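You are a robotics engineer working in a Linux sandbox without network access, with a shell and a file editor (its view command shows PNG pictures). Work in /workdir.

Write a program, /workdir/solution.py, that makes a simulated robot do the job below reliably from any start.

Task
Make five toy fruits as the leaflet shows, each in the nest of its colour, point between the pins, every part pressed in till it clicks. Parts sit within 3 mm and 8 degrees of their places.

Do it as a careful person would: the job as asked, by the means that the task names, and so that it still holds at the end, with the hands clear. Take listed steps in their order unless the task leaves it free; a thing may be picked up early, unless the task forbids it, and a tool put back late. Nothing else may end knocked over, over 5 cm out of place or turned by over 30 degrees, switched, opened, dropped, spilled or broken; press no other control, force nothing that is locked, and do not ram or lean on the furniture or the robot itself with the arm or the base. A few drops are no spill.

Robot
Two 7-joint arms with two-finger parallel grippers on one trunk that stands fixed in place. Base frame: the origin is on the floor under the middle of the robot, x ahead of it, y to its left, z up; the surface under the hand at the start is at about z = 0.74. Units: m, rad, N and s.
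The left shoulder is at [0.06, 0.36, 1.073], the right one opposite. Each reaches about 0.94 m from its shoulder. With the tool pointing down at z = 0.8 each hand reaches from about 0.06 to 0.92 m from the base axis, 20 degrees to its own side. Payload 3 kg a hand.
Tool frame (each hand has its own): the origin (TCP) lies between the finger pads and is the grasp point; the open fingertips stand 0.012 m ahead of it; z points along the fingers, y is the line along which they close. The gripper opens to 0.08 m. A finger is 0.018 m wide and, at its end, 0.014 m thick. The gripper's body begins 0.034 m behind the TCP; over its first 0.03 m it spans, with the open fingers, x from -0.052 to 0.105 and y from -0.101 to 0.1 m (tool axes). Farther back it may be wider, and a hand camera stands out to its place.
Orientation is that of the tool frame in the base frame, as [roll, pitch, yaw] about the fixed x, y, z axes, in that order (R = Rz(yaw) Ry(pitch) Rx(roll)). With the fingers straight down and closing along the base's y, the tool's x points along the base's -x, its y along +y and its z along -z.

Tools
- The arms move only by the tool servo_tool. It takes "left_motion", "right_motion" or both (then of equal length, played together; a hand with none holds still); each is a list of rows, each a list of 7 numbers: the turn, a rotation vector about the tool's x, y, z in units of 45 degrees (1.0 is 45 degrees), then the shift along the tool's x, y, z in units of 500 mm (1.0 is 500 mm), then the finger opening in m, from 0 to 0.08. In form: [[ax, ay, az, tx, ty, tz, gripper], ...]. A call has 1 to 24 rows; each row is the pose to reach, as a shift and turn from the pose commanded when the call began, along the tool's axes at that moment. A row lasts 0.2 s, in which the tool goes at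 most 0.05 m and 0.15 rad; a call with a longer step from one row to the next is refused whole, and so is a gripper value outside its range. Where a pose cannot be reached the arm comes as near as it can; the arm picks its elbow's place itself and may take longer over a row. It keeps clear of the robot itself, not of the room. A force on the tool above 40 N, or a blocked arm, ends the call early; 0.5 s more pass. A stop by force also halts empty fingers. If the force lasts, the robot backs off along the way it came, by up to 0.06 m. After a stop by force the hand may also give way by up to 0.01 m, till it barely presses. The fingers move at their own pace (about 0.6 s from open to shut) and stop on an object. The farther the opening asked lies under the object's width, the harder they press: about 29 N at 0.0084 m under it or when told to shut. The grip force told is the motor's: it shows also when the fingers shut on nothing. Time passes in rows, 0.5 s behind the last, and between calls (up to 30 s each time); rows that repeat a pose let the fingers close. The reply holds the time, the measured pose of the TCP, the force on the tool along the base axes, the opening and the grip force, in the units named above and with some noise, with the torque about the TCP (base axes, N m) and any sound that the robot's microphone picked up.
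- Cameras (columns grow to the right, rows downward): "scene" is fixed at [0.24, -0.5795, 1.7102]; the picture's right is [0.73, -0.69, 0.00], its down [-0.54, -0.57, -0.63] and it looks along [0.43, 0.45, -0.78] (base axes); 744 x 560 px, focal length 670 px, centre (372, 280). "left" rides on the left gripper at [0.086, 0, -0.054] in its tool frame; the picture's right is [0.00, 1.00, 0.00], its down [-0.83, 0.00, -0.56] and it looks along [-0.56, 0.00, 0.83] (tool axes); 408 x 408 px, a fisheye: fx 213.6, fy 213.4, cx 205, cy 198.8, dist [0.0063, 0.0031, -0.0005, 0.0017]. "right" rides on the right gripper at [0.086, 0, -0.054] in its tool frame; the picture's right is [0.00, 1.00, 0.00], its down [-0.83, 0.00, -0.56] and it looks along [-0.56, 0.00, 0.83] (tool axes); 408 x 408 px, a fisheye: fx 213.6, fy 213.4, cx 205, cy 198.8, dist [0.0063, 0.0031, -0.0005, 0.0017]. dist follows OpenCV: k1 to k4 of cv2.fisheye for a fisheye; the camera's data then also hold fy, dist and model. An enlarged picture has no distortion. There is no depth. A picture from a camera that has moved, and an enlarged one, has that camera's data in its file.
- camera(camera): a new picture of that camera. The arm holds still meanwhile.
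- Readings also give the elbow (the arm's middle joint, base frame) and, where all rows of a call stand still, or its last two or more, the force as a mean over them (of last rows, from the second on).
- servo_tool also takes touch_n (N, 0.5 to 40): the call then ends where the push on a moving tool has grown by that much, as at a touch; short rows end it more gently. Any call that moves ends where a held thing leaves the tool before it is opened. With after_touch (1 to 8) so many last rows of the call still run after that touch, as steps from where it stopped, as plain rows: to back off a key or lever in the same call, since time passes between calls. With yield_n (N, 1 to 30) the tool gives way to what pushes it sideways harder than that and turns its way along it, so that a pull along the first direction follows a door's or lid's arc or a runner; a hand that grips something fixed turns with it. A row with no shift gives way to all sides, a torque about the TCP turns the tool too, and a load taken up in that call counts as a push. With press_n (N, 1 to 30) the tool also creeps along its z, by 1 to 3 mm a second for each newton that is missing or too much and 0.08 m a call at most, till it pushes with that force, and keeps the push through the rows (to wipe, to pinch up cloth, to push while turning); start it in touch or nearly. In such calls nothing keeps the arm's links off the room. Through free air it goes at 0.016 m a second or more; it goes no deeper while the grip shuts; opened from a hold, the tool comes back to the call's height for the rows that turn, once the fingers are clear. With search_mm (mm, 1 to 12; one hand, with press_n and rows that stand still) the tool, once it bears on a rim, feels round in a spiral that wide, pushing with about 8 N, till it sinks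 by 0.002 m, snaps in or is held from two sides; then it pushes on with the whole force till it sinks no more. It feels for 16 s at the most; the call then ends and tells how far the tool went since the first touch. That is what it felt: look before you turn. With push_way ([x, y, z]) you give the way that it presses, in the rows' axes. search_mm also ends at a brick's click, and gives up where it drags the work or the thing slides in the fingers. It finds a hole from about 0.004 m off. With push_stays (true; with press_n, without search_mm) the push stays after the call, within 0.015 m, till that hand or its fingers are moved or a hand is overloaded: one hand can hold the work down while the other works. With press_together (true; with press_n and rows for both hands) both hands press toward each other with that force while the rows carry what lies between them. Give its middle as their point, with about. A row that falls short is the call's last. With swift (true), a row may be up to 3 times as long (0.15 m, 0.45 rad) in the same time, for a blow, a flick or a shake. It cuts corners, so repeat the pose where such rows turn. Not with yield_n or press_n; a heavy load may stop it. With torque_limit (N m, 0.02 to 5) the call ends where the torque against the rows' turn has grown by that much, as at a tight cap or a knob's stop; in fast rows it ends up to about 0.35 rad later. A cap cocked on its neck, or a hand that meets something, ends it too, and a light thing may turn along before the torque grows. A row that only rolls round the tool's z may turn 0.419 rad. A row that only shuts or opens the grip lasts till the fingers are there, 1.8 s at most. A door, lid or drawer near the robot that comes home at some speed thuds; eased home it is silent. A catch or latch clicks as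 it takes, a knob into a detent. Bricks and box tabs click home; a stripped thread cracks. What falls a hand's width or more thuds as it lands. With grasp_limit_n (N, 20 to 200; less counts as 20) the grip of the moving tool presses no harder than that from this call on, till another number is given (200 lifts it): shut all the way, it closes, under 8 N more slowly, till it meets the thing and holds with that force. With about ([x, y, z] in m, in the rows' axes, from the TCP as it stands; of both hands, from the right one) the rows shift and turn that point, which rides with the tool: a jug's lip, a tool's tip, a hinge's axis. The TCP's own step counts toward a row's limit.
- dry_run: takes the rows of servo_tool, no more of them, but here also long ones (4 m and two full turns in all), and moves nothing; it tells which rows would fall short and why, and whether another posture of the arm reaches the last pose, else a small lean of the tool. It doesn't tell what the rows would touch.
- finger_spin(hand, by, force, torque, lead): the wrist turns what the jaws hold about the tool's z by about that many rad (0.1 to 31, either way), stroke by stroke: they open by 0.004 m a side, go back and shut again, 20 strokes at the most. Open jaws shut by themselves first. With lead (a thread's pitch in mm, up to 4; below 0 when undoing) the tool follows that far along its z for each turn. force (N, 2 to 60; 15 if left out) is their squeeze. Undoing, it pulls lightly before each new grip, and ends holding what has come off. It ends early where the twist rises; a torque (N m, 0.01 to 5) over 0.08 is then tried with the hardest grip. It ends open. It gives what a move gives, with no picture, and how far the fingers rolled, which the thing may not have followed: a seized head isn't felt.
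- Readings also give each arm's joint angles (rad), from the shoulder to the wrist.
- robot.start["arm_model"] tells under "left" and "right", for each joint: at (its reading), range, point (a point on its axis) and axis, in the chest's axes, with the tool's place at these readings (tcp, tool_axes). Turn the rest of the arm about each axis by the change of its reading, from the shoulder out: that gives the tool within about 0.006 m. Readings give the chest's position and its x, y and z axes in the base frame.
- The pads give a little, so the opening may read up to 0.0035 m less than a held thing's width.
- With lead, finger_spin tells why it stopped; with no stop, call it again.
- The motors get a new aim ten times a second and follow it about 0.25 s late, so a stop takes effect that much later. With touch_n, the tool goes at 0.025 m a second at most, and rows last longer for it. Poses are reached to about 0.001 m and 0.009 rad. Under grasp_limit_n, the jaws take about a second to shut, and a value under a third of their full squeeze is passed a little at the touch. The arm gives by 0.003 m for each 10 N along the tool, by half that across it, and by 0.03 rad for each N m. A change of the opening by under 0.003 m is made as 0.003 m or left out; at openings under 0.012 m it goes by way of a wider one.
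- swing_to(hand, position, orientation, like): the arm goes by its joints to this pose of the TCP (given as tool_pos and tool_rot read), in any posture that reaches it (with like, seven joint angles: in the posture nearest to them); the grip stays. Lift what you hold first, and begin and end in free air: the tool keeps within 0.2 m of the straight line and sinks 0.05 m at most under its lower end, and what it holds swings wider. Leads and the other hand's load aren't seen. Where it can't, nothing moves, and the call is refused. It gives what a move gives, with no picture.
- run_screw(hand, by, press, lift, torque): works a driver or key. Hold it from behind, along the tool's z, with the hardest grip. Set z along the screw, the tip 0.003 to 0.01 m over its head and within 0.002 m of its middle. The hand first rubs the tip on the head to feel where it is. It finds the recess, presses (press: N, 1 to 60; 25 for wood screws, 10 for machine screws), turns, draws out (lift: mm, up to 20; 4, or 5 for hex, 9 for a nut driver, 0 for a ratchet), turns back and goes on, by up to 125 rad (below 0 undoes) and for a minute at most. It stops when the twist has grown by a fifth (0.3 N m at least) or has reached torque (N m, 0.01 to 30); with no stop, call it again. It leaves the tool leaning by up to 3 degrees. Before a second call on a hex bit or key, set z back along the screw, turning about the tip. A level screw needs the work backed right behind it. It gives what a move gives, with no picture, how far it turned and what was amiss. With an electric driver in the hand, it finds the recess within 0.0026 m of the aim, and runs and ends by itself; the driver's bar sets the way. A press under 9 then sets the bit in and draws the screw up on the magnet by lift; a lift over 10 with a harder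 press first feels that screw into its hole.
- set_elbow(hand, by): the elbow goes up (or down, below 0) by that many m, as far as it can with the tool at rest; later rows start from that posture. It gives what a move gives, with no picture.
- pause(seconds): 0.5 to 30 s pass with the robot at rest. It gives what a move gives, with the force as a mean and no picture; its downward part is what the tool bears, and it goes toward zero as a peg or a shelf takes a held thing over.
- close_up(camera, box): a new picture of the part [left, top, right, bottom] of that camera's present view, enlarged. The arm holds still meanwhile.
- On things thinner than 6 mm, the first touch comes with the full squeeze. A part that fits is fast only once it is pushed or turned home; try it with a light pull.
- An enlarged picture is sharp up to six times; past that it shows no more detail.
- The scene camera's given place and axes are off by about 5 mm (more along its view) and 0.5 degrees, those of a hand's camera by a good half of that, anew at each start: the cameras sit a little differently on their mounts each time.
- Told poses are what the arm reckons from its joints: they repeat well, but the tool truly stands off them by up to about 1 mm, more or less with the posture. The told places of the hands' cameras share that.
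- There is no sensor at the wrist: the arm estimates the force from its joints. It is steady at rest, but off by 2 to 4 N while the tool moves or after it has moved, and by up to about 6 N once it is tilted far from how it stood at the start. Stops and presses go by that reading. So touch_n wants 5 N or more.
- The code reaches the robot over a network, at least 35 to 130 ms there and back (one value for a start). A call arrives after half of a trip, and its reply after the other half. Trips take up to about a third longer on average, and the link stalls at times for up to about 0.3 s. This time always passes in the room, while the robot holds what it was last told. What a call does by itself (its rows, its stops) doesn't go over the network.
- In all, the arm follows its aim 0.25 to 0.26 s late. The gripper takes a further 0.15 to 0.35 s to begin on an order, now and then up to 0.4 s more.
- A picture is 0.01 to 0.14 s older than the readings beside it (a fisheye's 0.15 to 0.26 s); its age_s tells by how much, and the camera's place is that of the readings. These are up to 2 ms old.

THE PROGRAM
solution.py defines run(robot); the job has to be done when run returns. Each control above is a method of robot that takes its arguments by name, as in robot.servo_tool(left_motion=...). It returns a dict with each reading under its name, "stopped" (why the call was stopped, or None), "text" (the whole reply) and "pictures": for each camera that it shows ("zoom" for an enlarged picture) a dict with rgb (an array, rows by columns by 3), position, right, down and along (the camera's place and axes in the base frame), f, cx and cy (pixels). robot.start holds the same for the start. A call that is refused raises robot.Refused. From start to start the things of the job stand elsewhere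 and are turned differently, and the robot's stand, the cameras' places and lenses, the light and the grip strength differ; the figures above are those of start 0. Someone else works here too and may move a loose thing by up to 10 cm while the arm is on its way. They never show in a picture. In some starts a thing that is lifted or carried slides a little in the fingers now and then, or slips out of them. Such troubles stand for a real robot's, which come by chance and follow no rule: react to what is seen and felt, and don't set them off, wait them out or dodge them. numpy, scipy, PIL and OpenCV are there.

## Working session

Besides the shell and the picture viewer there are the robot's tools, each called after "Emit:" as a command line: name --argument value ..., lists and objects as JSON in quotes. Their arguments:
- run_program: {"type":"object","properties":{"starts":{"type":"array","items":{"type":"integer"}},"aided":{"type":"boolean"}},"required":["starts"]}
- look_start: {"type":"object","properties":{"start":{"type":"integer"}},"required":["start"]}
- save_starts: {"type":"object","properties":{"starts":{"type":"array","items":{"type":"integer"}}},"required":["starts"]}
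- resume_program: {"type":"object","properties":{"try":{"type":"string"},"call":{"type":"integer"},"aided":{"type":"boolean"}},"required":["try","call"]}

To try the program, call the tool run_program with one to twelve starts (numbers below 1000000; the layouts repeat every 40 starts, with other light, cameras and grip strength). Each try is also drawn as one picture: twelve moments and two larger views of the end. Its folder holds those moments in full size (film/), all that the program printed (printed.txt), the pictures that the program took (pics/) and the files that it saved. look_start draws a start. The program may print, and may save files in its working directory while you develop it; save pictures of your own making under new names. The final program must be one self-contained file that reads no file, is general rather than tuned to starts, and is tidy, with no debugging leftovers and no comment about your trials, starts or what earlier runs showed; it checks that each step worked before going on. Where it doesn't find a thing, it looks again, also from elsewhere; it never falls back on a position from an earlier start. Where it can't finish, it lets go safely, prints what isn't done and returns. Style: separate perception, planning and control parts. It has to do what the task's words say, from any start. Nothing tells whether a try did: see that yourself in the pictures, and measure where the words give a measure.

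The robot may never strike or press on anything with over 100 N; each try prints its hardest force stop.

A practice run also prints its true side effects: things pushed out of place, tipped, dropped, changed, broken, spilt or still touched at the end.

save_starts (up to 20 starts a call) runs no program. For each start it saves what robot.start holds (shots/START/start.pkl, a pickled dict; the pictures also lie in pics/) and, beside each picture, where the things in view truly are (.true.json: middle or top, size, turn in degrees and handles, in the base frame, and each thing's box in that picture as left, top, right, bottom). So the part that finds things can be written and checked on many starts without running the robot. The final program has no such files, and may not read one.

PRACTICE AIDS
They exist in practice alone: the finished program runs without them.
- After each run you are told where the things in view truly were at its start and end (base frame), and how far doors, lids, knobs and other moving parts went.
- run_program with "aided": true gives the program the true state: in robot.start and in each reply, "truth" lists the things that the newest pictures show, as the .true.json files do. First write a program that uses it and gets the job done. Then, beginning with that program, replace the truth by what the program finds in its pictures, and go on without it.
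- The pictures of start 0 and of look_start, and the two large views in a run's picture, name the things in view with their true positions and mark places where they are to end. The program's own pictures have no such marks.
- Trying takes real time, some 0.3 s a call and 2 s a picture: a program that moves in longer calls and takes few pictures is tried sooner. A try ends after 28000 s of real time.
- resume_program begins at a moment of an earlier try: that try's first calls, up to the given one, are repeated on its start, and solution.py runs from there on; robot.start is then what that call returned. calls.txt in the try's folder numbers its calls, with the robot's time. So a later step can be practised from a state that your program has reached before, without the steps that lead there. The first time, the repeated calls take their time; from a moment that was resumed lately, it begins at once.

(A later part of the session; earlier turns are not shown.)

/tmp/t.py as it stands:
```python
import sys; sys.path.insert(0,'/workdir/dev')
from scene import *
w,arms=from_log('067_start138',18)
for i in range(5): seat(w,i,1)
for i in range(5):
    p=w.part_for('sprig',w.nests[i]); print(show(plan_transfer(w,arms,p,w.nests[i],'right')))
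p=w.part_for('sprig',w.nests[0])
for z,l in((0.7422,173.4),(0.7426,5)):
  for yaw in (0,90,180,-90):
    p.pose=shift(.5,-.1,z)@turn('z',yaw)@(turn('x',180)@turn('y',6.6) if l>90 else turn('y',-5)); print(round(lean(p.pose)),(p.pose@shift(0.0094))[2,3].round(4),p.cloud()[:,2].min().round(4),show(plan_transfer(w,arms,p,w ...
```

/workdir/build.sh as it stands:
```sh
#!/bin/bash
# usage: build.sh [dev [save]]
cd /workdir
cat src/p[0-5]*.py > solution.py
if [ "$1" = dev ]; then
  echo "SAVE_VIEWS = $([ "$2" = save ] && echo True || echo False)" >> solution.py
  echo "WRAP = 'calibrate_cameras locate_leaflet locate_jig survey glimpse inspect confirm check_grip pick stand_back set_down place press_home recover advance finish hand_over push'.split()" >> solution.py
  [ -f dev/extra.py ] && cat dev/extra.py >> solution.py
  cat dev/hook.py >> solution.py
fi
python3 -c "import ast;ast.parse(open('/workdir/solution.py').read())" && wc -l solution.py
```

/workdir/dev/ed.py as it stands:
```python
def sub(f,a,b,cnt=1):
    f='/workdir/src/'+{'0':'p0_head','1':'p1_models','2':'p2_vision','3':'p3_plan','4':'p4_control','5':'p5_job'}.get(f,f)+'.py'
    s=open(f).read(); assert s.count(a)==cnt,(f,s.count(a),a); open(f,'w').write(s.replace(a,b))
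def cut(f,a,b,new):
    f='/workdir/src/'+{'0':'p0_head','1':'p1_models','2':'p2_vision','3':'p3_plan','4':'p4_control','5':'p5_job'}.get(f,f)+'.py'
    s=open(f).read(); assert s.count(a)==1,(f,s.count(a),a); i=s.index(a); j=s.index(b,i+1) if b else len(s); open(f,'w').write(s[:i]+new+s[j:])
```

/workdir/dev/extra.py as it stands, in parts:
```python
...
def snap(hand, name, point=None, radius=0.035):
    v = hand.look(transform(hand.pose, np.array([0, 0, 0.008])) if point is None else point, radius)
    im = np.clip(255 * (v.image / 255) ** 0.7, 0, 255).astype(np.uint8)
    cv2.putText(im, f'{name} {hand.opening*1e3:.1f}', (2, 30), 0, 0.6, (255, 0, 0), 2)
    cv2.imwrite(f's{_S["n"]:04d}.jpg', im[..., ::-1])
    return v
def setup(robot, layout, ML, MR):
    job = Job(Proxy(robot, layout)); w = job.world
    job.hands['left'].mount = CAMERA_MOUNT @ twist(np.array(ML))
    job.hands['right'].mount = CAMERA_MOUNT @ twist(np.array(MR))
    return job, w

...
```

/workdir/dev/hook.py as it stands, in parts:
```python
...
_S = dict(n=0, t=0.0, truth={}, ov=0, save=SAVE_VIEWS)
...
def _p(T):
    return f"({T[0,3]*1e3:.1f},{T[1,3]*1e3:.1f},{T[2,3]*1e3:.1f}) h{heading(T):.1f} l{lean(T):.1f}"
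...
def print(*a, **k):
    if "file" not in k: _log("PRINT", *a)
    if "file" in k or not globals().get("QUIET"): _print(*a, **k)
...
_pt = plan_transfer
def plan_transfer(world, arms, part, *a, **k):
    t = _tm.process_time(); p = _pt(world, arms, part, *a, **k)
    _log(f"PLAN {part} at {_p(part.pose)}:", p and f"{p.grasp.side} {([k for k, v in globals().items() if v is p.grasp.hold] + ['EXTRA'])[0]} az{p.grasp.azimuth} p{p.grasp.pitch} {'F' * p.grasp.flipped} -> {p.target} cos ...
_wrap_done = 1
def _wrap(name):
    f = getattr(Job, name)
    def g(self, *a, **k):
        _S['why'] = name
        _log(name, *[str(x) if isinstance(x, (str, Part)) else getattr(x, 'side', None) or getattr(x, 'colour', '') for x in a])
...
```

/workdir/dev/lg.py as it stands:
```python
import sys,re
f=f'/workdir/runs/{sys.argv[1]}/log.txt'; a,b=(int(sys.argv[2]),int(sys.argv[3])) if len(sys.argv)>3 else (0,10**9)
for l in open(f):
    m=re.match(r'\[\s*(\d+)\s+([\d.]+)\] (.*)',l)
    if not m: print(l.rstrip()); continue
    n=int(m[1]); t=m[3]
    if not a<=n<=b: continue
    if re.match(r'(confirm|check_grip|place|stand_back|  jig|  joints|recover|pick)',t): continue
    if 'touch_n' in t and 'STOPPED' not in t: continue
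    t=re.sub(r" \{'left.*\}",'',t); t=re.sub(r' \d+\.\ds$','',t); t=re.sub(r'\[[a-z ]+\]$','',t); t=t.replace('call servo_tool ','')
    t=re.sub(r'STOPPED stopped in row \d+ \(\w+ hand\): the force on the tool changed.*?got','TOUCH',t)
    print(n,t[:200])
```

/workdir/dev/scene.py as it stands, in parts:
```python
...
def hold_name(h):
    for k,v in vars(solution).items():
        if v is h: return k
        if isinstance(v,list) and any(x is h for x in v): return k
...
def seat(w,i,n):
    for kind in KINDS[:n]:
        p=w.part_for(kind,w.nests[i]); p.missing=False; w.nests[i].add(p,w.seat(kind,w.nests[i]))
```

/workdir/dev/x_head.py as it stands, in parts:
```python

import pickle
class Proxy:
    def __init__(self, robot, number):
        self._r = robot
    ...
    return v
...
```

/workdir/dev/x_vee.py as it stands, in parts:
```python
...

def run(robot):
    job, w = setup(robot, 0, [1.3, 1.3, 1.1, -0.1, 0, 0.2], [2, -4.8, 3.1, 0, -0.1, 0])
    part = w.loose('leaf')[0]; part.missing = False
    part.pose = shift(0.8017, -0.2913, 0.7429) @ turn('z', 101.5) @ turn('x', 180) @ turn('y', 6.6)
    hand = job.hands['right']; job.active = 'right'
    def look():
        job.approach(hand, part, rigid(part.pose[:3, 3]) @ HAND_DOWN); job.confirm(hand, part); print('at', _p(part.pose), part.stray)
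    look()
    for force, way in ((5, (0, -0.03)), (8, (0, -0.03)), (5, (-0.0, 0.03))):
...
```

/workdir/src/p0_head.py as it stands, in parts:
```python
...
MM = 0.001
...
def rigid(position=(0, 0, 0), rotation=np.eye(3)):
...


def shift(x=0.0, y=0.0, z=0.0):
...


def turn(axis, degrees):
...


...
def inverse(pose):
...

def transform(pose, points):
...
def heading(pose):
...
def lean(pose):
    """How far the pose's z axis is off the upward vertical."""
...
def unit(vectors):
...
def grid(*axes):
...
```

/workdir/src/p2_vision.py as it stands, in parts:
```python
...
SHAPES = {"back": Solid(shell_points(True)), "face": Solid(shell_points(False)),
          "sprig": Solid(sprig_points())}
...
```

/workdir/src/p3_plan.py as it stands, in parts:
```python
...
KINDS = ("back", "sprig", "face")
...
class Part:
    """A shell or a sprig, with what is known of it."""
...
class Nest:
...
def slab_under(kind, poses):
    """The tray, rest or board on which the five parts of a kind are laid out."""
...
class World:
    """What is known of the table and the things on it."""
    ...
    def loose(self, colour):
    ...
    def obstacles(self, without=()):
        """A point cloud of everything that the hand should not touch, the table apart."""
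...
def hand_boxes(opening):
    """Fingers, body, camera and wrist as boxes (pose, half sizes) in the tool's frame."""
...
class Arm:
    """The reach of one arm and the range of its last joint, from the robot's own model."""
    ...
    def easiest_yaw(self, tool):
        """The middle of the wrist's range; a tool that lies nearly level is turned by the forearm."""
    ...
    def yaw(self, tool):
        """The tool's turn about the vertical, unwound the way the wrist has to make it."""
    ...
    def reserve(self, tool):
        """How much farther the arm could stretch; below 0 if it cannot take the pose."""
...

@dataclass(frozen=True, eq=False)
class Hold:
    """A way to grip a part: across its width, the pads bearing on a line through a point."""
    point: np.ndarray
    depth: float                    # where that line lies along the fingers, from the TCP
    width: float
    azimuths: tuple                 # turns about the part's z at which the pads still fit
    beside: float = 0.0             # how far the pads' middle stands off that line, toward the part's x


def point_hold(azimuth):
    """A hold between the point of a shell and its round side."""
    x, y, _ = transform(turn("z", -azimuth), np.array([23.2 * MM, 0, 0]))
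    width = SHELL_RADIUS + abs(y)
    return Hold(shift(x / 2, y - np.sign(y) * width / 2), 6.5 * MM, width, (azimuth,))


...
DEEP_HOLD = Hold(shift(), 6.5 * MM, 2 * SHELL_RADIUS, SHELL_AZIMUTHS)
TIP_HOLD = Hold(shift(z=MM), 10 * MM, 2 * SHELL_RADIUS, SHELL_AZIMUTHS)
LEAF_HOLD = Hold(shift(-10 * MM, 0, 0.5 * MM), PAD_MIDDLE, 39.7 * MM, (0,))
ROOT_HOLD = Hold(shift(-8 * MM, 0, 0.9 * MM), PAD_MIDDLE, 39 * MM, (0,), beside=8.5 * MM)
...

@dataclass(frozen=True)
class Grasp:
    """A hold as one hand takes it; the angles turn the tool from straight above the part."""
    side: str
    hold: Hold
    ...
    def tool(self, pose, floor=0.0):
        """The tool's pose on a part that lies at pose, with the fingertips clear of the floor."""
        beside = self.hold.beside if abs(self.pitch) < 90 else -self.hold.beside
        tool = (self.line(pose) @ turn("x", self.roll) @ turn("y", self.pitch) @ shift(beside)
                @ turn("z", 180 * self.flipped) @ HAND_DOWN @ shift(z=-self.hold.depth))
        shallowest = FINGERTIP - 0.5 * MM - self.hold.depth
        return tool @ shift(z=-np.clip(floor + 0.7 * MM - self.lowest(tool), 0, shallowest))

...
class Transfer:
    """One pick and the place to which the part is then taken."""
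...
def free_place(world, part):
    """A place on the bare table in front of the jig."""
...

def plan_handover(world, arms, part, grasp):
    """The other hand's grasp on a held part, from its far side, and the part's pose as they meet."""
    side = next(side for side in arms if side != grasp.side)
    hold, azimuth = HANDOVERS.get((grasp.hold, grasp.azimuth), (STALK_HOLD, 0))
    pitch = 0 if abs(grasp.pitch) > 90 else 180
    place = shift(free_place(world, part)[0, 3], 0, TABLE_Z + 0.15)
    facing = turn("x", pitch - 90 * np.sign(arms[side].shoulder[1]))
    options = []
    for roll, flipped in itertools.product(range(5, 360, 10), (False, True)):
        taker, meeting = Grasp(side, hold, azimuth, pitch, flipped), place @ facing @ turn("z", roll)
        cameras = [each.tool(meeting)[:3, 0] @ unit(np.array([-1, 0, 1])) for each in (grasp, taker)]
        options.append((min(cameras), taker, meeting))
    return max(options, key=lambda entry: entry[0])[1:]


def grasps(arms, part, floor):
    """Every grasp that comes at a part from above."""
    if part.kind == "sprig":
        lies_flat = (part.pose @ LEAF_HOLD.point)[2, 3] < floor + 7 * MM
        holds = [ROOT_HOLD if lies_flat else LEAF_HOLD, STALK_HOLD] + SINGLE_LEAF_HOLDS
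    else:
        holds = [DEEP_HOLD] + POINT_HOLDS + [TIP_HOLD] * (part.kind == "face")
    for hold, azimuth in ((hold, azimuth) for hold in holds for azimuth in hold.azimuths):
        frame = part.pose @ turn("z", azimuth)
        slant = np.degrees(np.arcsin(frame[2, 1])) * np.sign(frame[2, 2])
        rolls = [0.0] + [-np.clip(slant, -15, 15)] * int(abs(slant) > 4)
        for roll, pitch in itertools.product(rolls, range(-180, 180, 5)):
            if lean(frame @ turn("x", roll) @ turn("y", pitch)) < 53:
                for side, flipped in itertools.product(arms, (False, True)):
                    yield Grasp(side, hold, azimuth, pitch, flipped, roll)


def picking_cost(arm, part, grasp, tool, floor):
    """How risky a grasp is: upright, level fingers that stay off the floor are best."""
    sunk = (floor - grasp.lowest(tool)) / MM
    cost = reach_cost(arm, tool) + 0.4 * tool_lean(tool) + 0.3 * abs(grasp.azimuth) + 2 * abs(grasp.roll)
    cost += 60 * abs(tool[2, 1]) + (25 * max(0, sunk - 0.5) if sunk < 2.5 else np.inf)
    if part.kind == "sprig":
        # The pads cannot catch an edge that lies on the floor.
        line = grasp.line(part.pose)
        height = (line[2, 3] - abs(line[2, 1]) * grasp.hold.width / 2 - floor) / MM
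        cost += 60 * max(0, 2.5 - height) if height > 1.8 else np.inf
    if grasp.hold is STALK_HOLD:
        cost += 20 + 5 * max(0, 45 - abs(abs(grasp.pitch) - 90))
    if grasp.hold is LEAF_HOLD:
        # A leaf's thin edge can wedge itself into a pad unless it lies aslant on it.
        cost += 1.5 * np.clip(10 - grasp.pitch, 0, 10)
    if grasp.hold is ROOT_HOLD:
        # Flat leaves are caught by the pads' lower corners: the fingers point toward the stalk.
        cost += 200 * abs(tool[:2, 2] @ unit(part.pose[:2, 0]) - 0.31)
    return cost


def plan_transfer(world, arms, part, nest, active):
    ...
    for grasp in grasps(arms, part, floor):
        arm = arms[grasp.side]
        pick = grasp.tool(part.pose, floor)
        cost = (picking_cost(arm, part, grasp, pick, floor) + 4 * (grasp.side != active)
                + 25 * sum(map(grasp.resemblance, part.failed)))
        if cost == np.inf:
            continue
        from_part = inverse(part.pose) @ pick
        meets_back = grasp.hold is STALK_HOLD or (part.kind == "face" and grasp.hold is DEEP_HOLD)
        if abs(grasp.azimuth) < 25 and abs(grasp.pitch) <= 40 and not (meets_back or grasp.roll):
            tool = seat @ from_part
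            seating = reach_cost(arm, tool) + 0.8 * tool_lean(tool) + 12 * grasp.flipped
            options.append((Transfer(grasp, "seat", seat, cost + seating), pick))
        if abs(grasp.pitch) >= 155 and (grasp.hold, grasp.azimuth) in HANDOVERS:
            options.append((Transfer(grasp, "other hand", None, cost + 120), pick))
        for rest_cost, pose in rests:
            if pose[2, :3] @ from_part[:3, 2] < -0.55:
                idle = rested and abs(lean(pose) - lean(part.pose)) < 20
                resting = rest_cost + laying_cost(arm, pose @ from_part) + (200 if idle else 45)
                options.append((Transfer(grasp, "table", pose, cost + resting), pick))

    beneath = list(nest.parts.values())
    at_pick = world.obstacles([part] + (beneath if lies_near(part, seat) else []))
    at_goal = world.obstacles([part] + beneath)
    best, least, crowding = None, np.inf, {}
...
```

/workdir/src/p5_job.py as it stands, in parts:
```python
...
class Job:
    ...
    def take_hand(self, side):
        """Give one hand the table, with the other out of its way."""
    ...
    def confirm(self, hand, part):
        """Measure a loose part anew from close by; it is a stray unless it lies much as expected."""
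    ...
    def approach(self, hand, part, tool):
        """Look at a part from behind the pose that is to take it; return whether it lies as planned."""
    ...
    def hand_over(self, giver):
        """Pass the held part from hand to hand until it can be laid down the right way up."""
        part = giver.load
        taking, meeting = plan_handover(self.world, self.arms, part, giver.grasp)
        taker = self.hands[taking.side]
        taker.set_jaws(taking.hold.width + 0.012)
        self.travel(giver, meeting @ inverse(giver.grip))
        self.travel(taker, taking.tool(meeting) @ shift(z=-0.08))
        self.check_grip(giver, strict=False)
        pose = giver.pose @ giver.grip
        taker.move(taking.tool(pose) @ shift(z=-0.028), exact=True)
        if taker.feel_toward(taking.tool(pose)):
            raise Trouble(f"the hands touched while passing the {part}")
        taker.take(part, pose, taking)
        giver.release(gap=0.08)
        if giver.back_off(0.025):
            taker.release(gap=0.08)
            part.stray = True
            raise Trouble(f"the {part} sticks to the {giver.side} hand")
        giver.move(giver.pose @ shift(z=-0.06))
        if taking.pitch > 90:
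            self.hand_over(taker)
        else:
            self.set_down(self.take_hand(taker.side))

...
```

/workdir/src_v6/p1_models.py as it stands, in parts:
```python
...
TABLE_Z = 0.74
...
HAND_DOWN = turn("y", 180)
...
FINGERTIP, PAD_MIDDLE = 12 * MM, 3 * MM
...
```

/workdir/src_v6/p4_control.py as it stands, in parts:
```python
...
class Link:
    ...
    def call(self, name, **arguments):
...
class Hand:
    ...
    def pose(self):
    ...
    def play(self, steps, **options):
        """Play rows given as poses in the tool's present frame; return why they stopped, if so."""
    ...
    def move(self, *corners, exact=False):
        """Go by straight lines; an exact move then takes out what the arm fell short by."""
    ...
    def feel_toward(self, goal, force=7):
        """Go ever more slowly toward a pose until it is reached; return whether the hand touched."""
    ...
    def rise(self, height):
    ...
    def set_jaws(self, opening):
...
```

Emit:
resume_program --try "069_start280" --call 726 --aided true

```text
start 280: the program ran to its end; ended at 1227 s after 75 calls; force stops 1, the hardest at 40 N; side effects: none; picture: runs/070_start280/film.png
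truly, at the start (base frame, m): orange back shell middle [0.614, 0.143, 0.752], turned -50.0 degrees; dark leaf sprig middle [0.813, -0.034, 0.758], turned -76.0 degrees; orange face shell middle [0.836, -0.474, 0.768], turned -118.0 degrees; yellow back shell middle [0.747, 0.11, 0.752], turned -90.0 degrees; dark leaf sprig middle [0.823, -0.094, 0.758], turned -87.0 degrees; yellow face shell middle [0.895, -0.51, 0.768], turned -63.0 degrees; red back shell middle [0.633, 0.086, 0.752], turned -5.0 degrees; dark leaf sprig middle [0.834, -0.156, 0.758], turned -78.0 degrees; red face shell middle [0.774, -0.461, 0.768], turned -88.0 degrees; purple back shell middle [0.719, 0.169, 0.752], turned 85.0 degrees; dark leaf sprig middle [0.844, -0.218, 0.758], turned -72.0 degrees; purple face shell middle [0.775, -0.529, 0.768], turned -148.0 degrees; green back shell middle [0.68, 0.123, 0.752], turned -135.0 degrees; dark leaf sprig middle [0.854, -0.278, 0.758], turned -83.0 degrees; green face shell middle [0.839, -0.537, 0.768], turned -83.0 degrees; small steel tray middle [0.676, 0.125, 0.747], turned 15.0 degrees
truly, at the end (base frame, m): orange back shell middle [0.728, -0.06, 0.762], turned -90.0 degrees; dark leaf sprig middle [0.705, -0.06, 0.771], turned -90.0 degrees; orange face shell middle [0.836, -0.474, 0.768], turned -118.0 degrees; yellow back shell middle [0.728, -0.122, 0.762], turned -93.0 degrees; dark leaf sprig middle [0.705, -0.121, 0.771], turned -92.0 degrees; yellow face shell middle [0.895, -0.51, 0.768], turned -63.0 degrees; red back shell middle [0.728, -0.184, 0.762], turned -90.0 degrees; dark leaf sprig middle [0.705, -0.184, 0.771], turned -90.0 degrees; red face shell middle [0.774, -0.461, 0.768], turned -88.0 degrees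; purple back shell middle [0.728, -0.246, 0.762], turned -90.0 degrees; dark leaf sprig middle [0.705, -0.246, 0.771], turned -92.0 degrees; purple face shell middle [0.775, -0.529, 0.768], turned -148.0 degrees; green back shell middle [0.728, -0.308, 0.762], turned -89.0 degrees; dark leaf sprig middle [0.802, -0.332, 0.742], turned -175.0 degrees; green face shell middle [0.839, -0.537, 0.768], turned -83.0 degrees; peg board middle [0.827, -0.502, 0.756], turned -98.0 degrees
at (800.8,-290.6,743.7) h101.5 l172.8 False
touch [ 800.2 -284.9  746.7] [1.2, 0.0, 0.9]
dragged [ 800.1 -314.3  746.7] [0.7, 1.7, 0.0]
at (799.8,-316.9,744.7) h101.5 l172.3 False
touch [ 799.5 -310.4  746.8] [0.2, 0.4, 5.6]
dragged [ 799.8 -339.6  746.7] [1.4, 3.4, 5.1]
at (800.8,-347.0,743.8) h101.5 l172.6 False
touch [ 799.4 -340.9  746.8] [0.5, -1.0, 0.2]
dragged [ 799.4 -310.9  746.8] [0.2, -0.4, -0.4]
at (799.6,-332.8,743.7) h97.7 l172.7 False
tilt 35 True corner [ 800.86 -323.14  760.38] [1.5, -0.1, 0.4]
shut 0.0 [0.2, 1.1, 1.0]
lifted 0.0
at (799.6,-333.0,744.0) h97.8 l172.6 False
tilt 30 True corner [ 801.21 -323.84  752.51] [-1.6, 1.5, 0.9]
shut 0.0 [-0.9, 0.7, 1.9]
lifted 0.0
at (800.6,-332.2,743.5) h95.6 l172.7 False
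Traceback (most recent call last):
  File "solution.py", line 2049, in run
    _run(robot)
    ~~~~^^^^^^^
  File "solution.py", line 1925, in run
    hand.move(tool @ shift(z=-0.0) @ np.eye(4) if False else shift(z=0.02) @ tool, exact=True)
    ~~~~~~~~~^^^^^^^^^^^^^^^^^^^^^^^^^^^^^^^^^^^^^^^^^^^^^^^^^^^^^^^^^^^^^^^^^^^^^^^^^^^^^^^^^
  File "solution.py", line 1298, in move
    self.follow([pose for start, end in legs for pose in self.arm.between(start, end)])
    ~~~~~~~~~~~^^^^^^^^^^^^^^^^^^^^^^^^^^^^^^^^^^^^^^^^^^^^^^^^^^^^^^^^^^^^^^^^^^^^^^^^
  File "solution.py", line 1293, in follow
    raise Trouble(f"the {self.side} arm {stopped}")
<run_path>.Trouble: the right arm stopped in row 3 (right hand): the force on the tool passed its limit at 40 N (the readings are from after the stop); the commanded pose is now the measured one

calls 75 time 1226.7 elbow -0.3802 32
```

```bash
cd /workdir; grep "mount q" runs/068_start241/log.txt; python3 dev/lg.py 068_start241 340 347 | cut -c1-200; python3 - <<'EOF'
s=open('/workdir/dev/x_vee.py').read()
i=s.index('def run(robot):')
open('/workdir/dev/x_head.py','w').write(s[:i])
EOF
```

```text
[   8   11.1]   mount q0.97 d[ 0.1 -0.4 -2.1] r[-0.1 -0.1  0.1]
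[  12   14.1]   mount q1.00 d[ 0.4 -1.4  5.4] r[-0.1 -0.2 -0. ]
343   find3 sprig leaf q0.81 (584.3,-89.9,741.8) h-11.6 l172.9 ERR [-0.3  0.2 -0.2] yaw -179.6 
343 PLAN sprig at (584.3,-89.9,741.8) h-11.6 l172.9: left ROOT_HOLD az0 p-170 F -> other hand cost 151
346   find1 sprig leaf q0.77 (584.9,-90.0,741.8) h-11.9 l173.4 ERR [ 0.3  0.1 -0.2] yaw -179.9 
```

```bash
cd /workdir; cat > dev/x_vee.py <<'EOF'
def run(robot):
    job, w = setup(robot, 1, [0.1, -0.4, -2.1, -0.1, -0.1, 0.1], [0.4, -1.4, 5.4, -0.1, -0.2, 0])
    part = w.loose('leaf')[0]; part.missing = False
    part.pose = shift(0.5843, -0.0899, 0.7418) @ turn('z', -11.6) @ turn('x', 180) @ turn('y', 6.6)
    hand = job.take_hand('right')
    def look():
        job.approach(hand, part, rigid(part.pose[:3, 3]) @ HAND_DOWN); job.confirm(hand, part); print('at', _p(part.pose), part.stray)
    look()
    top = (part.pose @ shift(0.006))[:3, 3]
    tool = shift(top[0], top[1], 0.7466 + FINGERTIP) @ HAND_DOWN
    hand.set_jaws(0.0); hand.move(shift(z=0.02) @ tool)
    hand.feel_toward(shift(z=-0.003) @ tool, force=7)
    print('touch', hand.pose[:3, 3] * 1e3 - [0, 0, 12], job.link.readings['right_wrist_force'])
    here = inverse(hand.pose)
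    hand.play([here @ shift(-0.06 * s) @ hand.pose for s in np.linspace(0, 1, 13)], press_n=5)
    print('dragged', hand.pose[:3, 3] * 1e3 - [0, 0, 12], job.link.readings['right_wrist_force'])
    hand.rise(0.03); part.pose = shift(-0.06) @ part.pose; look()
    for tilt in (35, 30, 25, 35, 20, 30):
        options = []
        for az in (90, -90):
            line = rigid((part.pose @ shift(0.009))[:3, 3]) @ turn('z', heading(part.pose) + az)
            tool = line @ turn('y', -tilt) @ HAND_DOWN @ shift(0.0085 - 0.0026 * np.sin(np.radians(tilt)), 0, -0.009)
            options.append((hand.arm.reserve(tool) - 0.001 * abs(hand.arm.yaw(tool) - hand.arm.easiest_yaw(tool)), tool))
        tool = max(options, key=lambda e: e[0])[1]
        job.approach(hand, part, tool)
        hand.set_jaws(0.014)
        hand.move(shift(z=0.02) @ tool, exact=True)
        touched = hand.feel_toward(shift(z=-0.001) @ tool)
        print('tilt', tilt, touched, 'corner', transform(hand.pose, np.array([-0.0085, 0, 0.012])) * 1e3, job.link.readings['right_wrist_force'])
        snap(hand, 'open')
        hand.set_jaws(0.0); print('shut', hand.opening, job.link.readings['right_wrist_force']); snap(hand, 'shut')
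        low = hand.pose
        hand.rise(0.04); job.link.call('pause', seconds=5); print('lifted', hand.opening); snap(hand, 'lifted')
        hand.move(shift(z=0.001) @ low); hand.set_jaws(0.014); hand.rise(0.03); look()
EOF
cat dev/x_head.py dev/x_vee.py > dev/extra.py; ./build.sh dev
```

```text
2052 solution.py
```

Emit:
resume_program --try "068_start241" --call 342 --aided true

```text
start 241: the program ran to its end; ended at 727 s after 147 calls; force stops 1, the hardest at 40 N; side effects: none; picture: runs/071_start241/film.png
truly, at the start (base frame, m): orange back shell middle [0.621, 0.127, 0.752], turned -55.0 degrees; dark leaf sprig middle [0.763, -0.05, 0.758], turned -80.0 degrees; orange face shell middle [0.778, -0.445, 0.768], turned -122.0 degrees; yellow back shell middle [0.751, 0.082, 0.752], turned -95.0 degrees; dark leaf sprig middle [0.769, -0.111, 0.758], turned -91.0 degrees; yellow face shell middle [0.834, -0.484, 0.768], turned -67.0 degrees; red back shell middle [0.636, 0.069, 0.752], turned -10.0 degrees; dark leaf sprig middle [0.776, -0.173, 0.758], turned -82.0 degrees; red face shell middle [0.716, -0.428, 0.768], turned -92.0 degrees; purple back shell middle [0.728, 0.143, 0.752], turned 80.0 degrees; dark leaf sprig middle [0.782, -0.236, 0.758], turned -76.0 degrees; purple face shell middle [0.713, -0.496, 0.768], turned -152.0 degrees; green back shell middle [0.685, 0.102, 0.752], turned -140.0 degrees; dark leaf sprig middle [0.788, -0.296, 0.758], turned -87.0 degrees; green face shell middle [0.777, -0.508, 0.768], turned -87.0 degrees; small steel tray middle [0.681, 0.104, 0.747], turned 10.0 degrees
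truly, at the end (base frame, m): orange back shell middle [0.678, -0.06, 0.762], turned -91.0 degrees; dark leaf sprig middle [0.567, -0.091, 0.742], turned 86.0 degrees; orange face shell middle [0.778, -0.445, 0.768], turned -122.0 degrees; yellow back shell middle [0.751, 0.082, 0.752], turned -95.0 degrees; dark leaf sprig middle [0.769, -0.11, 0.758], turned -91.0 degrees; yellow face shell middle [0.834, -0.484, 0.768], turned -67.0 degrees; red back shell middle [0.636, 0.069, 0.752], turned -10.0 degrees; dark leaf sprig middle [0.776, -0.173, 0.758], turned -82.0 degrees; red face shell middle [0.716, -0.428, 0.768], turned -92.0 degrees; purple back shell middle [0.728, 0.143, 0.752], turned 80.0 degrees; dark leaf sprig middle [0.782, -0.236, 0.758], turned -76.0 degrees; purple face shell middle [0.713, -0.496, 0.768], turned -152.0 degrees; green back shell middle [0.685, 0.102, 0.752], turned -140.0 degrees; dark leaf sprig middle [0.788, -0.296, 0.758], turned -87.0 degrees; green face shell middle [0.777, -0.508, 0.768], turned -87.0 degrees; small steel tray middle [0.681, 0.104, 0.747], turned 10.0 degrees
at (584.1,-90.1,742.7) h-11.8 l173.1 False
touch [590.9 -90.8 748.8] [0.3, 0.1, 2.1]
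dragged [578.6 -91.3 747. ] [0.5, -0.2, 2.4]
at (524.1,-90.1,742.7) h-11.8 l173.1 True
tilt 35 True corner [533.29 -88.76 750.45] [-0.8, 0.2, 2.0]
shut 0.0 [-0.6, 0.5, 1.4]
lifted 0.0
at (524.1,-90.1,742.7) h-11.8 l173.1 True
tilt 30 True corner [533.65 -89.   749.2 ] [-1.6, 0.5, 0.7]
shut 0.0 [-1.4, 0.3, 0.5]
lifted 0.0
at (524.1,-90.1,742.7) h-11.8 l173.1 True
tilt 25 True corner [532.96 -90.07 747.74] [-1.2, 0.6, 1.5]
shut 0.0 [-1.0, 0.6, 1.4]
lifted 0.0
at (524.1,-90.1,742.7) h-11.8 l173.1 True
tilt 35 True corner [533.   -88.87 750.25] [-0.8, 0.1, 1.8]
shut 0.0 [-0.6, 0.0, 1.6]
lifted 0.0
at (524.1,-90.1,742.7) h-11.8 l173.1 True
tilt 20 True corner [533.94 -89.82 746.39] [-0.2, 0.7, 0.4]
shut 0.0 [0.2, 0.5, 0.4]
lifted 0.0
at (524.1,-90.1,742.7) h-11.8 l173.1 True
tilt 30 True corner [533.23 -89.73 749.19] [-1.4, -0.7, 1.6]
shut 0.0 [-1.2, 0.2, 0.5]
lifted 0.0
at (524.1,-90.1,742.7) h-11.8 l173.1 True
calls 147 time 726.5 elbow -0.4759 84
```

```bash
cd /workdir; grep -E "STOPPED|press_n" runs/071_start241/log.txt | cut -c1-330 | head -3; sed -i "s/turn('y', -tilt)/turn('y', tilt)/; s/hand.play(\[here @ shift(-0.06 \* s) @ hand.pose for s in np.linspace(0, 1, 13)\], press_n=5)/hand.feel_toward(shift(-0.06, 0, -0.0005) @ hand.pose, force=15)/; s/    hand.rise(0.03); part.pose = shift(-0.06) @ part.pose; look()/    hand.rise(0.03); job.inspect(part, (shift(-0.05) @ part.pose)[:3, 3]); look()/" dev/x_vee.py; cat dev/x_head.py dev/x_vee.py > dev/extra.py; ./build.sh dev
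```

```text
[  10  498.9]    call servo_tool {'touch_n': 7} STOPPED stopped in row 19 (right hand): the force on the tool changed by as much as was asked; the commanded pose now lies on the row's line, as far along as the tool got [] [0.3, 0.1, 2.1] [0.5909, -0.0908, 0.7608] 0.0
[  11  500.5]    call servo_tool {'press_n': 5} STOPPED stopped in row 5 (right hand): the force on the tool passed its limit at 40 N (the readings are from after the stop); the commanded pose is now the measured one [] [0.5, -0.2, 2.4] [0.5786, -0.0913, 0.759] 0.0
[  24  520.8]    call servo_tool {'touch_n': 7} STOPPED stopped in row 9 (right hand): the force on the tool changed by as much as was asked; the commanded pose now lies on the row's line, as far along as the tool got [] [-0.8, 0.2, 2.0] [0.5304, -0.1023, 0.7554] 0.0137
2052 solution.py
```

Emit:
resume_program --try "068_start241" --call 342 --aided true

```text
start 241: the program ran to its end; ended at 770 s after 155 calls; force stops 0; side effects: none; picture: runs/072_start241/film.png
truly, at the start (base frame, m): orange back shell middle [0.621, 0.127, 0.752], turned -55.0 degrees; dark leaf sprig middle [0.763, -0.05, 0.758], turned -80.0 degrees; orange face shell middle [0.778, -0.445, 0.768], turned -122.0 degrees; yellow back shell middle [0.751, 0.082, 0.752], turned -95.0 degrees; dark leaf sprig middle [0.769, -0.111, 0.758], turned -91.0 degrees; yellow face shell middle [0.834, -0.484, 0.768], turned -67.0 degrees; red back shell middle [0.636, 0.069, 0.752], turned -10.0 degrees; dark leaf sprig middle [0.776, -0.173, 0.758], turned -82.0 degrees; red face shell middle [0.716, -0.428, 0.768], turned -92.0 degrees; purple back shell middle [0.728, 0.143, 0.752], turned 80.0 degrees; dark leaf sprig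 middle [0.782, -0.236, 0.758], turned -76.0 degrees; purple face shell middle [0.713, -0.496, 0.768], turned -152.0 degrees; green back shell middle [0.685, 0.102, 0.752], turned -140.0 degrees; dark leaf sprig middle [0.788, -0.296, 0.758], turned -87.0 degrees; green face shell middle [0.777, -0.508, 0.768], turned -87.0 degrees; small steel tray middle [0.681, 0.104, 0.747], turned 10.0 degrees
truly, at the end (base frame, m): orange back shell middle [0.678, -0.06, 0.762], turned -91.0 degrees; dark leaf sprig middle [0.566, -0.091, 0.742], turned 95.0 degrees; orange face shell middle [0.778, -0.445, 0.768], turned -122.0 degrees; yellow back shell middle [0.751, 0.082, 0.752], turned -95.0 degrees; dark leaf sprig middle [0.769, -0.11, 0.758], turned -91.0 degrees; yellow face shell middle [0.834, -0.484, 0.768], turned -67.0 degrees; red back shell middle [0.636, 0.069, 0.752], turned -10.0 degrees; dark leaf sprig middle [0.776, -0.173, 0.758], turned -82.0 degrees; red face shell middle [0.716, -0.428, 0.768], turned -92.0 degrees; purple back shell middle [0.728, 0.143, 0.752], turned 80.0 degrees; dark leaf sprig middle [0.782, -0.236, 0.758], turned -76.0 degrees; purple face shell middle [0.713, -0.496, 0.768], turned -152.0 degrees; green back shell middle [0.685, 0.102, 0.752], turned -140.0 degrees; dark leaf sprig middle [0.788, -0.296, 0.758], turned -87.0 degrees; green face shell middle [0.777, -0.508, 0.768], turned -87.0 degrees; sprig rest middle [0.776, -0.173, 0.748], turned -84.0 degrees
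at (584.0,-90.0,742.8) h-11.8 l173.1 False
touch [590.5 -90.4 746.9] [-0.6, 0.1, 2.1]
dragged [531.  -90.8 745.9] [0.2, 2.3, 1.0]
at (568.8,-89.3,742.4) h-11.3 l173.2 False
tilt 35 False corner [578.13 -91.26 740.69] [-3.1, -1.4, 6.4]
shut 0.0064 [-2.2, 0.7, 6.0]
lifted 0.0064
at (568.3,-89.0,742.8) h-10.3 l172.9 False
tilt 30 False corner [577.43 -90.23 740.85] [-1.5, 0.0, 2.9]
shut 0.0066 [-2.2, -0.8, 6.1]
lifted 0.0066
at (568.0,-90.1,742.6) h-7.6 l172.8 False
tilt 25 False corner [577.07 -91.43 741.64] [-1.2, 1.7, 6.4]
shut 0.0067 [-1.4, 1.5, 7.5]
lifted 0.0069
at (567.5,-90.2,742.6) h-3.3 l172.7 False
tilt 35 False corner [576.7  -91.42 740.59] [-2.5, -0.6, 3.2]
shut 0.0066 [-2.3, 0.3, 3.3]
lifted 0.0066
at (567.0,-90.6,742.6) h-1.8 l172.7 False
tilt 20 False corner [576.1  -90.39 742.  ] [-2.3, 0.4, 5.5]
shut 0.0069 [-3.1, 1.4, 7.7]
lifted 0.0069
at (566.3,-90.6,742.6) h1.9 l172.7 False
tilt 30 False corner [574.85 -90.66 740.76] [-1.9, 0.5, 3.4]
shut 0.0067 [-0.9, 0.2, 4.7]
lifted 0.0066
at (566.8,-91.2,742.5) h4.4 l172.9 False
calls 155 time 769.5 elbow -0.4012 1
```

```bash
cd /workdir/dev; cat > e10.py <<'EOF'
from ed import *
cut('3','''@dataclass(frozen=True, eq=False)
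class Hold:''','''def point_hold''','''@dataclass(frozen=True, eq=False)
class Hold:
    """A way to grip a part: across its width, the pads bearing on a line through a point."""
    point: np.ndarray               # a pose whose y axis is that line
    depth: float                    # where the line lies along the fingers, from the TCP
    width: float
    azimuths: tuple = (0,)          # turns about the part's z at which the pads still fit
    corner: float = 0.0             # how far the line lies off the pads' middle, toward their leading corners
    pitches: tuple = tuple(range(-180, 180, 5))     # turns of the fingers about the line


''')
cut('3','LEAF_HOLD = Hold(','''

@dataclass(frozen=True)
class Grasp''','''LEAF_HOLD = Hold(shift(-10 * MM, 0, 0.5 * MM), PAD_MIDDLE, 39.7 * MM)
EDGE_HOLD = Hold(shift(-8 * MM, 0, 0.9 * MM), PAD_MIDDLE, 39 * MM, corner=8.5 * MM)
# The corner of a slanting finger fits into the bend of the stalk, even of a sprig that lies upside down.
STALK_HOLD = Hold(shift(9.3 * MM) @ turn("z", 90), 8.5 * MM, 6.6 * MM, (0, -20, 20), corner=7 * MM,
                  pitches=tuple(side * slant - turned for slant in (30, 25, 35, 20, 40)
                                for side, turned in ((1, 0), (-1, 0), (1, 180), (-1, -180))))
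# Holds that only serve to fetch a part out of a tight spot.
POINT_HOLDS = [point_hold(azimuth) for azimuth in (-66, 66, 90)]
FLAT_HOLD = Hold(shift(7 * MM) @ turn("x", 90), 6 * MM, 6.6 * MM)
SINGLE_LEAF_HOLDS = [Hold(shift(-15.8 * MM, side * 7.4 * MM, 1.2 * MM), PAD_MIDDLE, 11 * MM, (-36.5 * side,))
                     for side in (-1, 1)]
# Holds in which a part can be laid on its seat.
SEATING_HOLDS = {"back": [DEEP_HOLD], "sprig": [LEAF_HOLD, EDGE_HOLD], "face": [TIP_HOLD]}
# The giver's hold and azimuth, and the taker's, whose fingers pass each other in a handover.
HANDOVERS = {(DEEP_HOLD, 42): (DEEP_HOLD, -42), (DEEP_HOLD, -42): (DEEP_HOLD, 42),
             (LEAF_HOLD, 0): (STALK_HOLD, 0)}
HANDOVERS.update({(STALK_HOLD, azimuth): (LEAF_HOLD, 0) for azimuth in STALK_HOLD.azimuths})
''')
sub('3','''        beside = self.hold.beside if abs(self.pitch) < 90 else -self.hold.beside
''','''        beside = -self.hold.corner * np.sign(np.sin(np.radians(2 * self.pitch)).round(6))
''')
cut('3','def plan_handover(','def grasps(','''def plan_handover(world, arms, part, grasp):
    """The other hand's grasp on a held part, from its far side, and the part's pose as they meet:
    the hands lie level and face each other, with their cameras up and toward the robot."""
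    side = next(side for side in arms if side != grasp.side)
    hold, azimuth = HANDOVERS.get((grasp.hold, grasp.azimuth), (STALK_HOLD, 0))
    far_side = 0 if abs(grasp.pitch) > 90 else 180
    place = shift(free_place(world, part)[0, 3], 0, TABLE_Z + 0.18)
    across = [0, -np.sign(arms[side].shoulder[1]), 0]
    options = []
    for pitch, flipped in itertools.product(hold.pitches, (False, True)):
        taker = Grasp(side, hold, azimuth, pitch, flipped)
        tools = [each.tool(np.eye(4), -1) for each in (grasp, taker)]
        slant = abs((pitch - far_side + 180) % 360 - 180)
        if slant == (30 if hold is STALK_HOLD else 0):
            facing = Rotation.align_vectors([across], [tools[1][:3, 2] - tools[0][:3, 2]])[0].as_matrix()
            for roll in range(5, 360, 10):
                meeting = place @ turn("y", roll) @ rigid(rotation=facing)
                cameras = [(meeting @ tool)[:3, 0] @ unit(np.array([-1, 0, 1])) for tool in tools]
                options.append((min(cameras), taker, meeting))
    return max(options, key=lambda entry: entry[0])[1:]


''')
cut('3','def grasps(','def picking_cost','''def grasps(arms, part, floor):
    """Every grasp that comes at a part from above."""
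    if part.kind == "sprig":
        lies_flat = (part.pose @ LEAF_HOLD.point)[2, 3] < floor + 7 * MM
        holds = [EDGE_HOLD if lies_flat else LEAF_HOLD, STALK_HOLD, FLAT_HOLD] + SINGLE_LEAF_HOLDS
    else:
        holds = [DEEP_HOLD] + POINT_HOLDS + [TIP_HOLD] * (part.kind == "face")
    for hold, azimuth in ((hold, azimuth) for hold in holds for azimuth in hold.azimuths):
        line = part.pose @ turn("z", azimuth) @ hold.point
        slant = np.degrees(np.arcsin(line[2, 1])) * np.sign(line[2, 2])
        rolls = [0.0] + [-np.clip(slant, -15, 15)] * int(abs(slant) > 4)
        for roll, pitch in itertools.product(rolls, hold.pitches):
            if lean(line @ turn("x", roll) @ turn("y", pitch)) < 53:
                for side, flipped in itertools.product(arms, (False, True)):
                    yield Grasp(side, hold, azimuth, pitch, flipped, roll)


''')
sub('3','''    if grasp.hold is STALK_HOLD:
        cost += 20 + 5 * max(0, 45 - abs(abs(grasp.pitch) - 90))
''','''    if grasp.hold is STALK_HOLD:
        cost += 1.0 * abs(abs(abs(grasp.pitch) - 90) - 60)
''')
sub('3','grasp.hold is ROOT_HOLD','grasp.hold is EDGE_HOLD')
sub('3','''        meets_back = grasp.hold is STALK_HOLD or (part.kind == "face" and grasp.hold is DEEP_HOLD)
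        if abs(grasp.azimuth) < 25 and abs(grasp.pitch) <= 40 and not (meets_back or grasp.roll):''',
'''        straight = abs(grasp.azimuth) < 25 and abs(grasp.pitch) <= 40 and not grasp.roll
        if straight and grasp.hold in SEATING_HOLDS[part.kind]:''')
sub('3','''        if abs(grasp.pitch) >= 155 and (grasp.hold, grasp.azimuth) in HANDOVERS:
            options.append((Transfer(grasp, "other hand", None, cost + 120), pick))
''','''        from_behind = abs(grasp.pitch) >= (140 if part.kind == "sprig" else 155)
        if from_behind and (grasp.hold, grasp.azimuth) in HANDOVERS:
            options.append((Transfer(grasp, "other hand", None, cost + 120), pick))
        if grasp.hold is FLAT_HOLD:
            options.append((Transfer(grasp, "table", None, cost + 150), pick))
''')
sub('3','''            if pose[2, :3] @ from_part[:3, 2] < -0.55:''','''            if pose[2, :3] @ from_part[:3, 2] < -0.55:''')
sub('5','if taking.pitch > 90:','if abs(taking.pitch) > 90:')
EOF
python3 e10.py; cd ..; python3 - <<'EOF'
s=open('/workdir/dev/hook.py').read()
s=s.replace('''    t = _tm.process_time(); p = _pt(world, arms, part, *a, **k)
''','''    t = _tm.process_time(); p = _pt(world, arms, part, *a, **k)
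    if p is None or p.cost > 70:
        _pk.dump(dict(jig=world.jig, leaflet=world.leaflet, layout=world.layout, part=world.parts.index(part), nest=world.nests.index(a[0]), truth=_S['truth'],
                      parts=[(x.kind, x.colour, x.pose, x.missing, x.seated) for x in world.parts],
                      nests=[(n.colour, n.offset, {k: world.parts.index(v) for k, v in n.parts.items()}) for n in world.nests],
                      arms={s: vars(v) for s, v in arms.items()}), open(f"w{_S['n']:04d}.pkl", "wb"))
''')
open('/workdir/dev/hook.py','w').write(s)
open('/workdir/dev/scene.py','a').write('''
def load(run, n):
    d=pickle.load(open(glob.glob(f'/workdir/runs/{run}/**/w{n:04d}.pkl',recursive=True)[0],'rb'))
    w=World(); w.jig,w.leaflet,w.layout=d['jig'],d['leaflet'],d['layout']
    w.parts=[Part(k,c,p,m,seated=s) for k,c,p,m,s in d['parts']]
    w.nests=[Nest(c,o,{k:w.parts[i] for k,i in ps.items()}) for c,o,ps in d['nests']]
    for kind in KINDS:
        poses=[p for k,p in w.layout if k==kind]
        if len(poses)==5: w.holders.append(slab_under(kind,poses))
    arms={}
    for s,v in d['arms'].items(): arms[s]=Arm.__new__(Arm); vars(arms[s]).update(v)
    return w,arms,w.parts[d['part']],w.nests[d['nest']]
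def draw(w,part,tools=(),text='',size=320,span=0.07):
    im=np.full((size,size,3),255,np.uint8); c=part.pose[:3,3]
    px=lambda P:np.rint(size/2+np.c_[-(P[:,1]-c[1]),-(P[:,0]-c[0])]*size/2/span).astype(int)
    def dots(P,own):
        P=P[np.argsort(P[:,2])]
        for u,z in zip(px(P),P[:,2]):
            s=np.clip((z-TABLE_Z)/0.035,0,1)
            if 0<=u[0]<size and 0<=u[1]<size: cv2.circle(im,tuple(u.tolist()),2,(0,int(90+165*s),0) if own else (int(220-220*s),int(200-200*s),int(150+105*s)),-1)
    dots(w.obstacles([part]),False); dots(transform(part.pose,SHAPES[part.kind].coarse),True)
    for tool,opening in tools:
        for pose,half in hand_boxes(opening)[4::2]:
            P=transform(tool@pose,grid([-1,1],[-1,1],[1])*half)[[0,1,3,2]]
            cv2.polylines(im,[px(P)],True,(0,0,0),1); cv2.circle(im,tuple(px(P[[np.argmin(P[:,2])]])[0].tolist()),3,(0,0,0),-1)
    for k,t in enumerate(text.split('\\n')): cv2.putText(im,t,(2,12+13*k),0,0.4,(160,0,0),1)
    return im
def sheet(ims,n=4):
    ims=ims+[0*ims[0]]*(-len(ims)%n); cv2.imwrite('/tmp/m.png',np.vstack([np.hstack(ims[i:i+n]) for i in range(0,len(ims),n)]))
''')
EOF
./build.sh; cat >> /tmp/t.py <<'EOF'
for g in (Grasp('right',STALK_HOLD,0,150,False),Grasp('left',STALK_HOLD,20,-150,True),Grasp('right',STALK_HOLD,0,150,True),Grasp('right',LEAF_HOLD,0,10,False),Grasp('right',LEAF_HOLD,0,175,False),Grasp('right',DEEP_HOLD,42,180,False),Grasp('left',DEEP_HOLD,-42,-160,True)):
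    t,m=plan_handover(w,arms,p,g)
    print(hold_name(t.hold),t.pitch,t.flipped,[ (x.tool(m)[:3,2].round(2),x.tool(m)[:3,0].round(2),round(arms[x.side].reserve(x.tool(m)),2)) for x in (g,t)])
EOF
python3 /tmp/t.py | sed 's/array//g; s/np.float64//g'
```

```text
1890 solution.py
left LEAF_HOLD az0 p5  -> seat cost 40
left LEAF_HOLD az0 p0  -> seat cost 48
right LEAF_HOLD az0 p0  -> seat cost 17
right LEAF_HOLD az0 p5  -> seat cost 32
right LEAF_HOLD az0 p10  -> seat cost 28
173 0.7433 0.7388 right STALK_HOLD az0 p-150  -> other hand cost 145
173 0.7433 0.7388 right STALK_HOLD az0 p-150  -> other hand cost 145
173 0.7433 0.7388 right STALK_HOLD az0 p150 F -> other hand cost 145
173 0.7433 0.7388 right STALK_HOLD az0 p-150  -> other hand cost 145
5 0.7434 0.7402 right EDGE_HOLD az0 p-10  -> seat cost 24
5 0.7434 0.7402 right EDGE_HOLD az0 p-10  -> seat cost 24
5 0.7434 0.7402 right EDGE_HOLD az0 p-10 F -> seat cost 36
5 0.7434 0.7402 left EDGE_HOLD az0 p-10  -> seat cost 28
LEAF_HOLD 0 False [(([ 0.26,  0.97, -0.02]), ([-0.96,  0.26,  0.08]), (0.36)), (([ 0.26, -0.97, -0.02]), ([0.09, 0.  , 1.  ]), (0.37))]
LEAF_HOLD 0 True [(([ 0.05, -0.97, -0.25]), ([-0.18, -0.26,  0.95]), (0.36)), (([ 0.05,  0.97, -0.25]), ([-0.99,  0.09,  0.15]), (0.34))]
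LEAF_HOLD 0 True [(([-0.26,  0.97,  0.02]), ([-0.96, -0.26,  0.08]), (0.29)), (([-0.26, -0.97,  0.02]), ([ 0.09, -0.  ,  1.  ]), (0.28))]
STALK_HOLD -150 True [(([0.26, 0.96, 0.08]), ([-0.01, -0.08,  1.  ]), (0.36)), (([ 0.26, -0.96,  0.08]), ([-0.97, -0.26,  0.05]), (0.35))]
STALK_HOLD 30 False [(([-0.26,  0.97, -0.03]), ([0.03, 0.04, 1.  ]), (0.28)), (([-0.26, -0.97, -0.03]), ([-0.96,  0.26,  0.06]), (0.3))]
DEEP_HOLD 0 True [(([ 0.,  1., -0.]), ([-0.05,  0.  ,  1.  ]), (0.33)), (([-0., -1., -0.]), ([-1.  , -0.  ,  0.05]), (0.33))]
DEEP_HOLD 0 False [(([ 0.02, -0.98, -0.17]), ([-0.1 , -0.17,  0.98]), (0.34)), (([ 0.02,  0.98, -0.17]), ([-1.  ,  0.02, -0.  ]), (0.34))]
```

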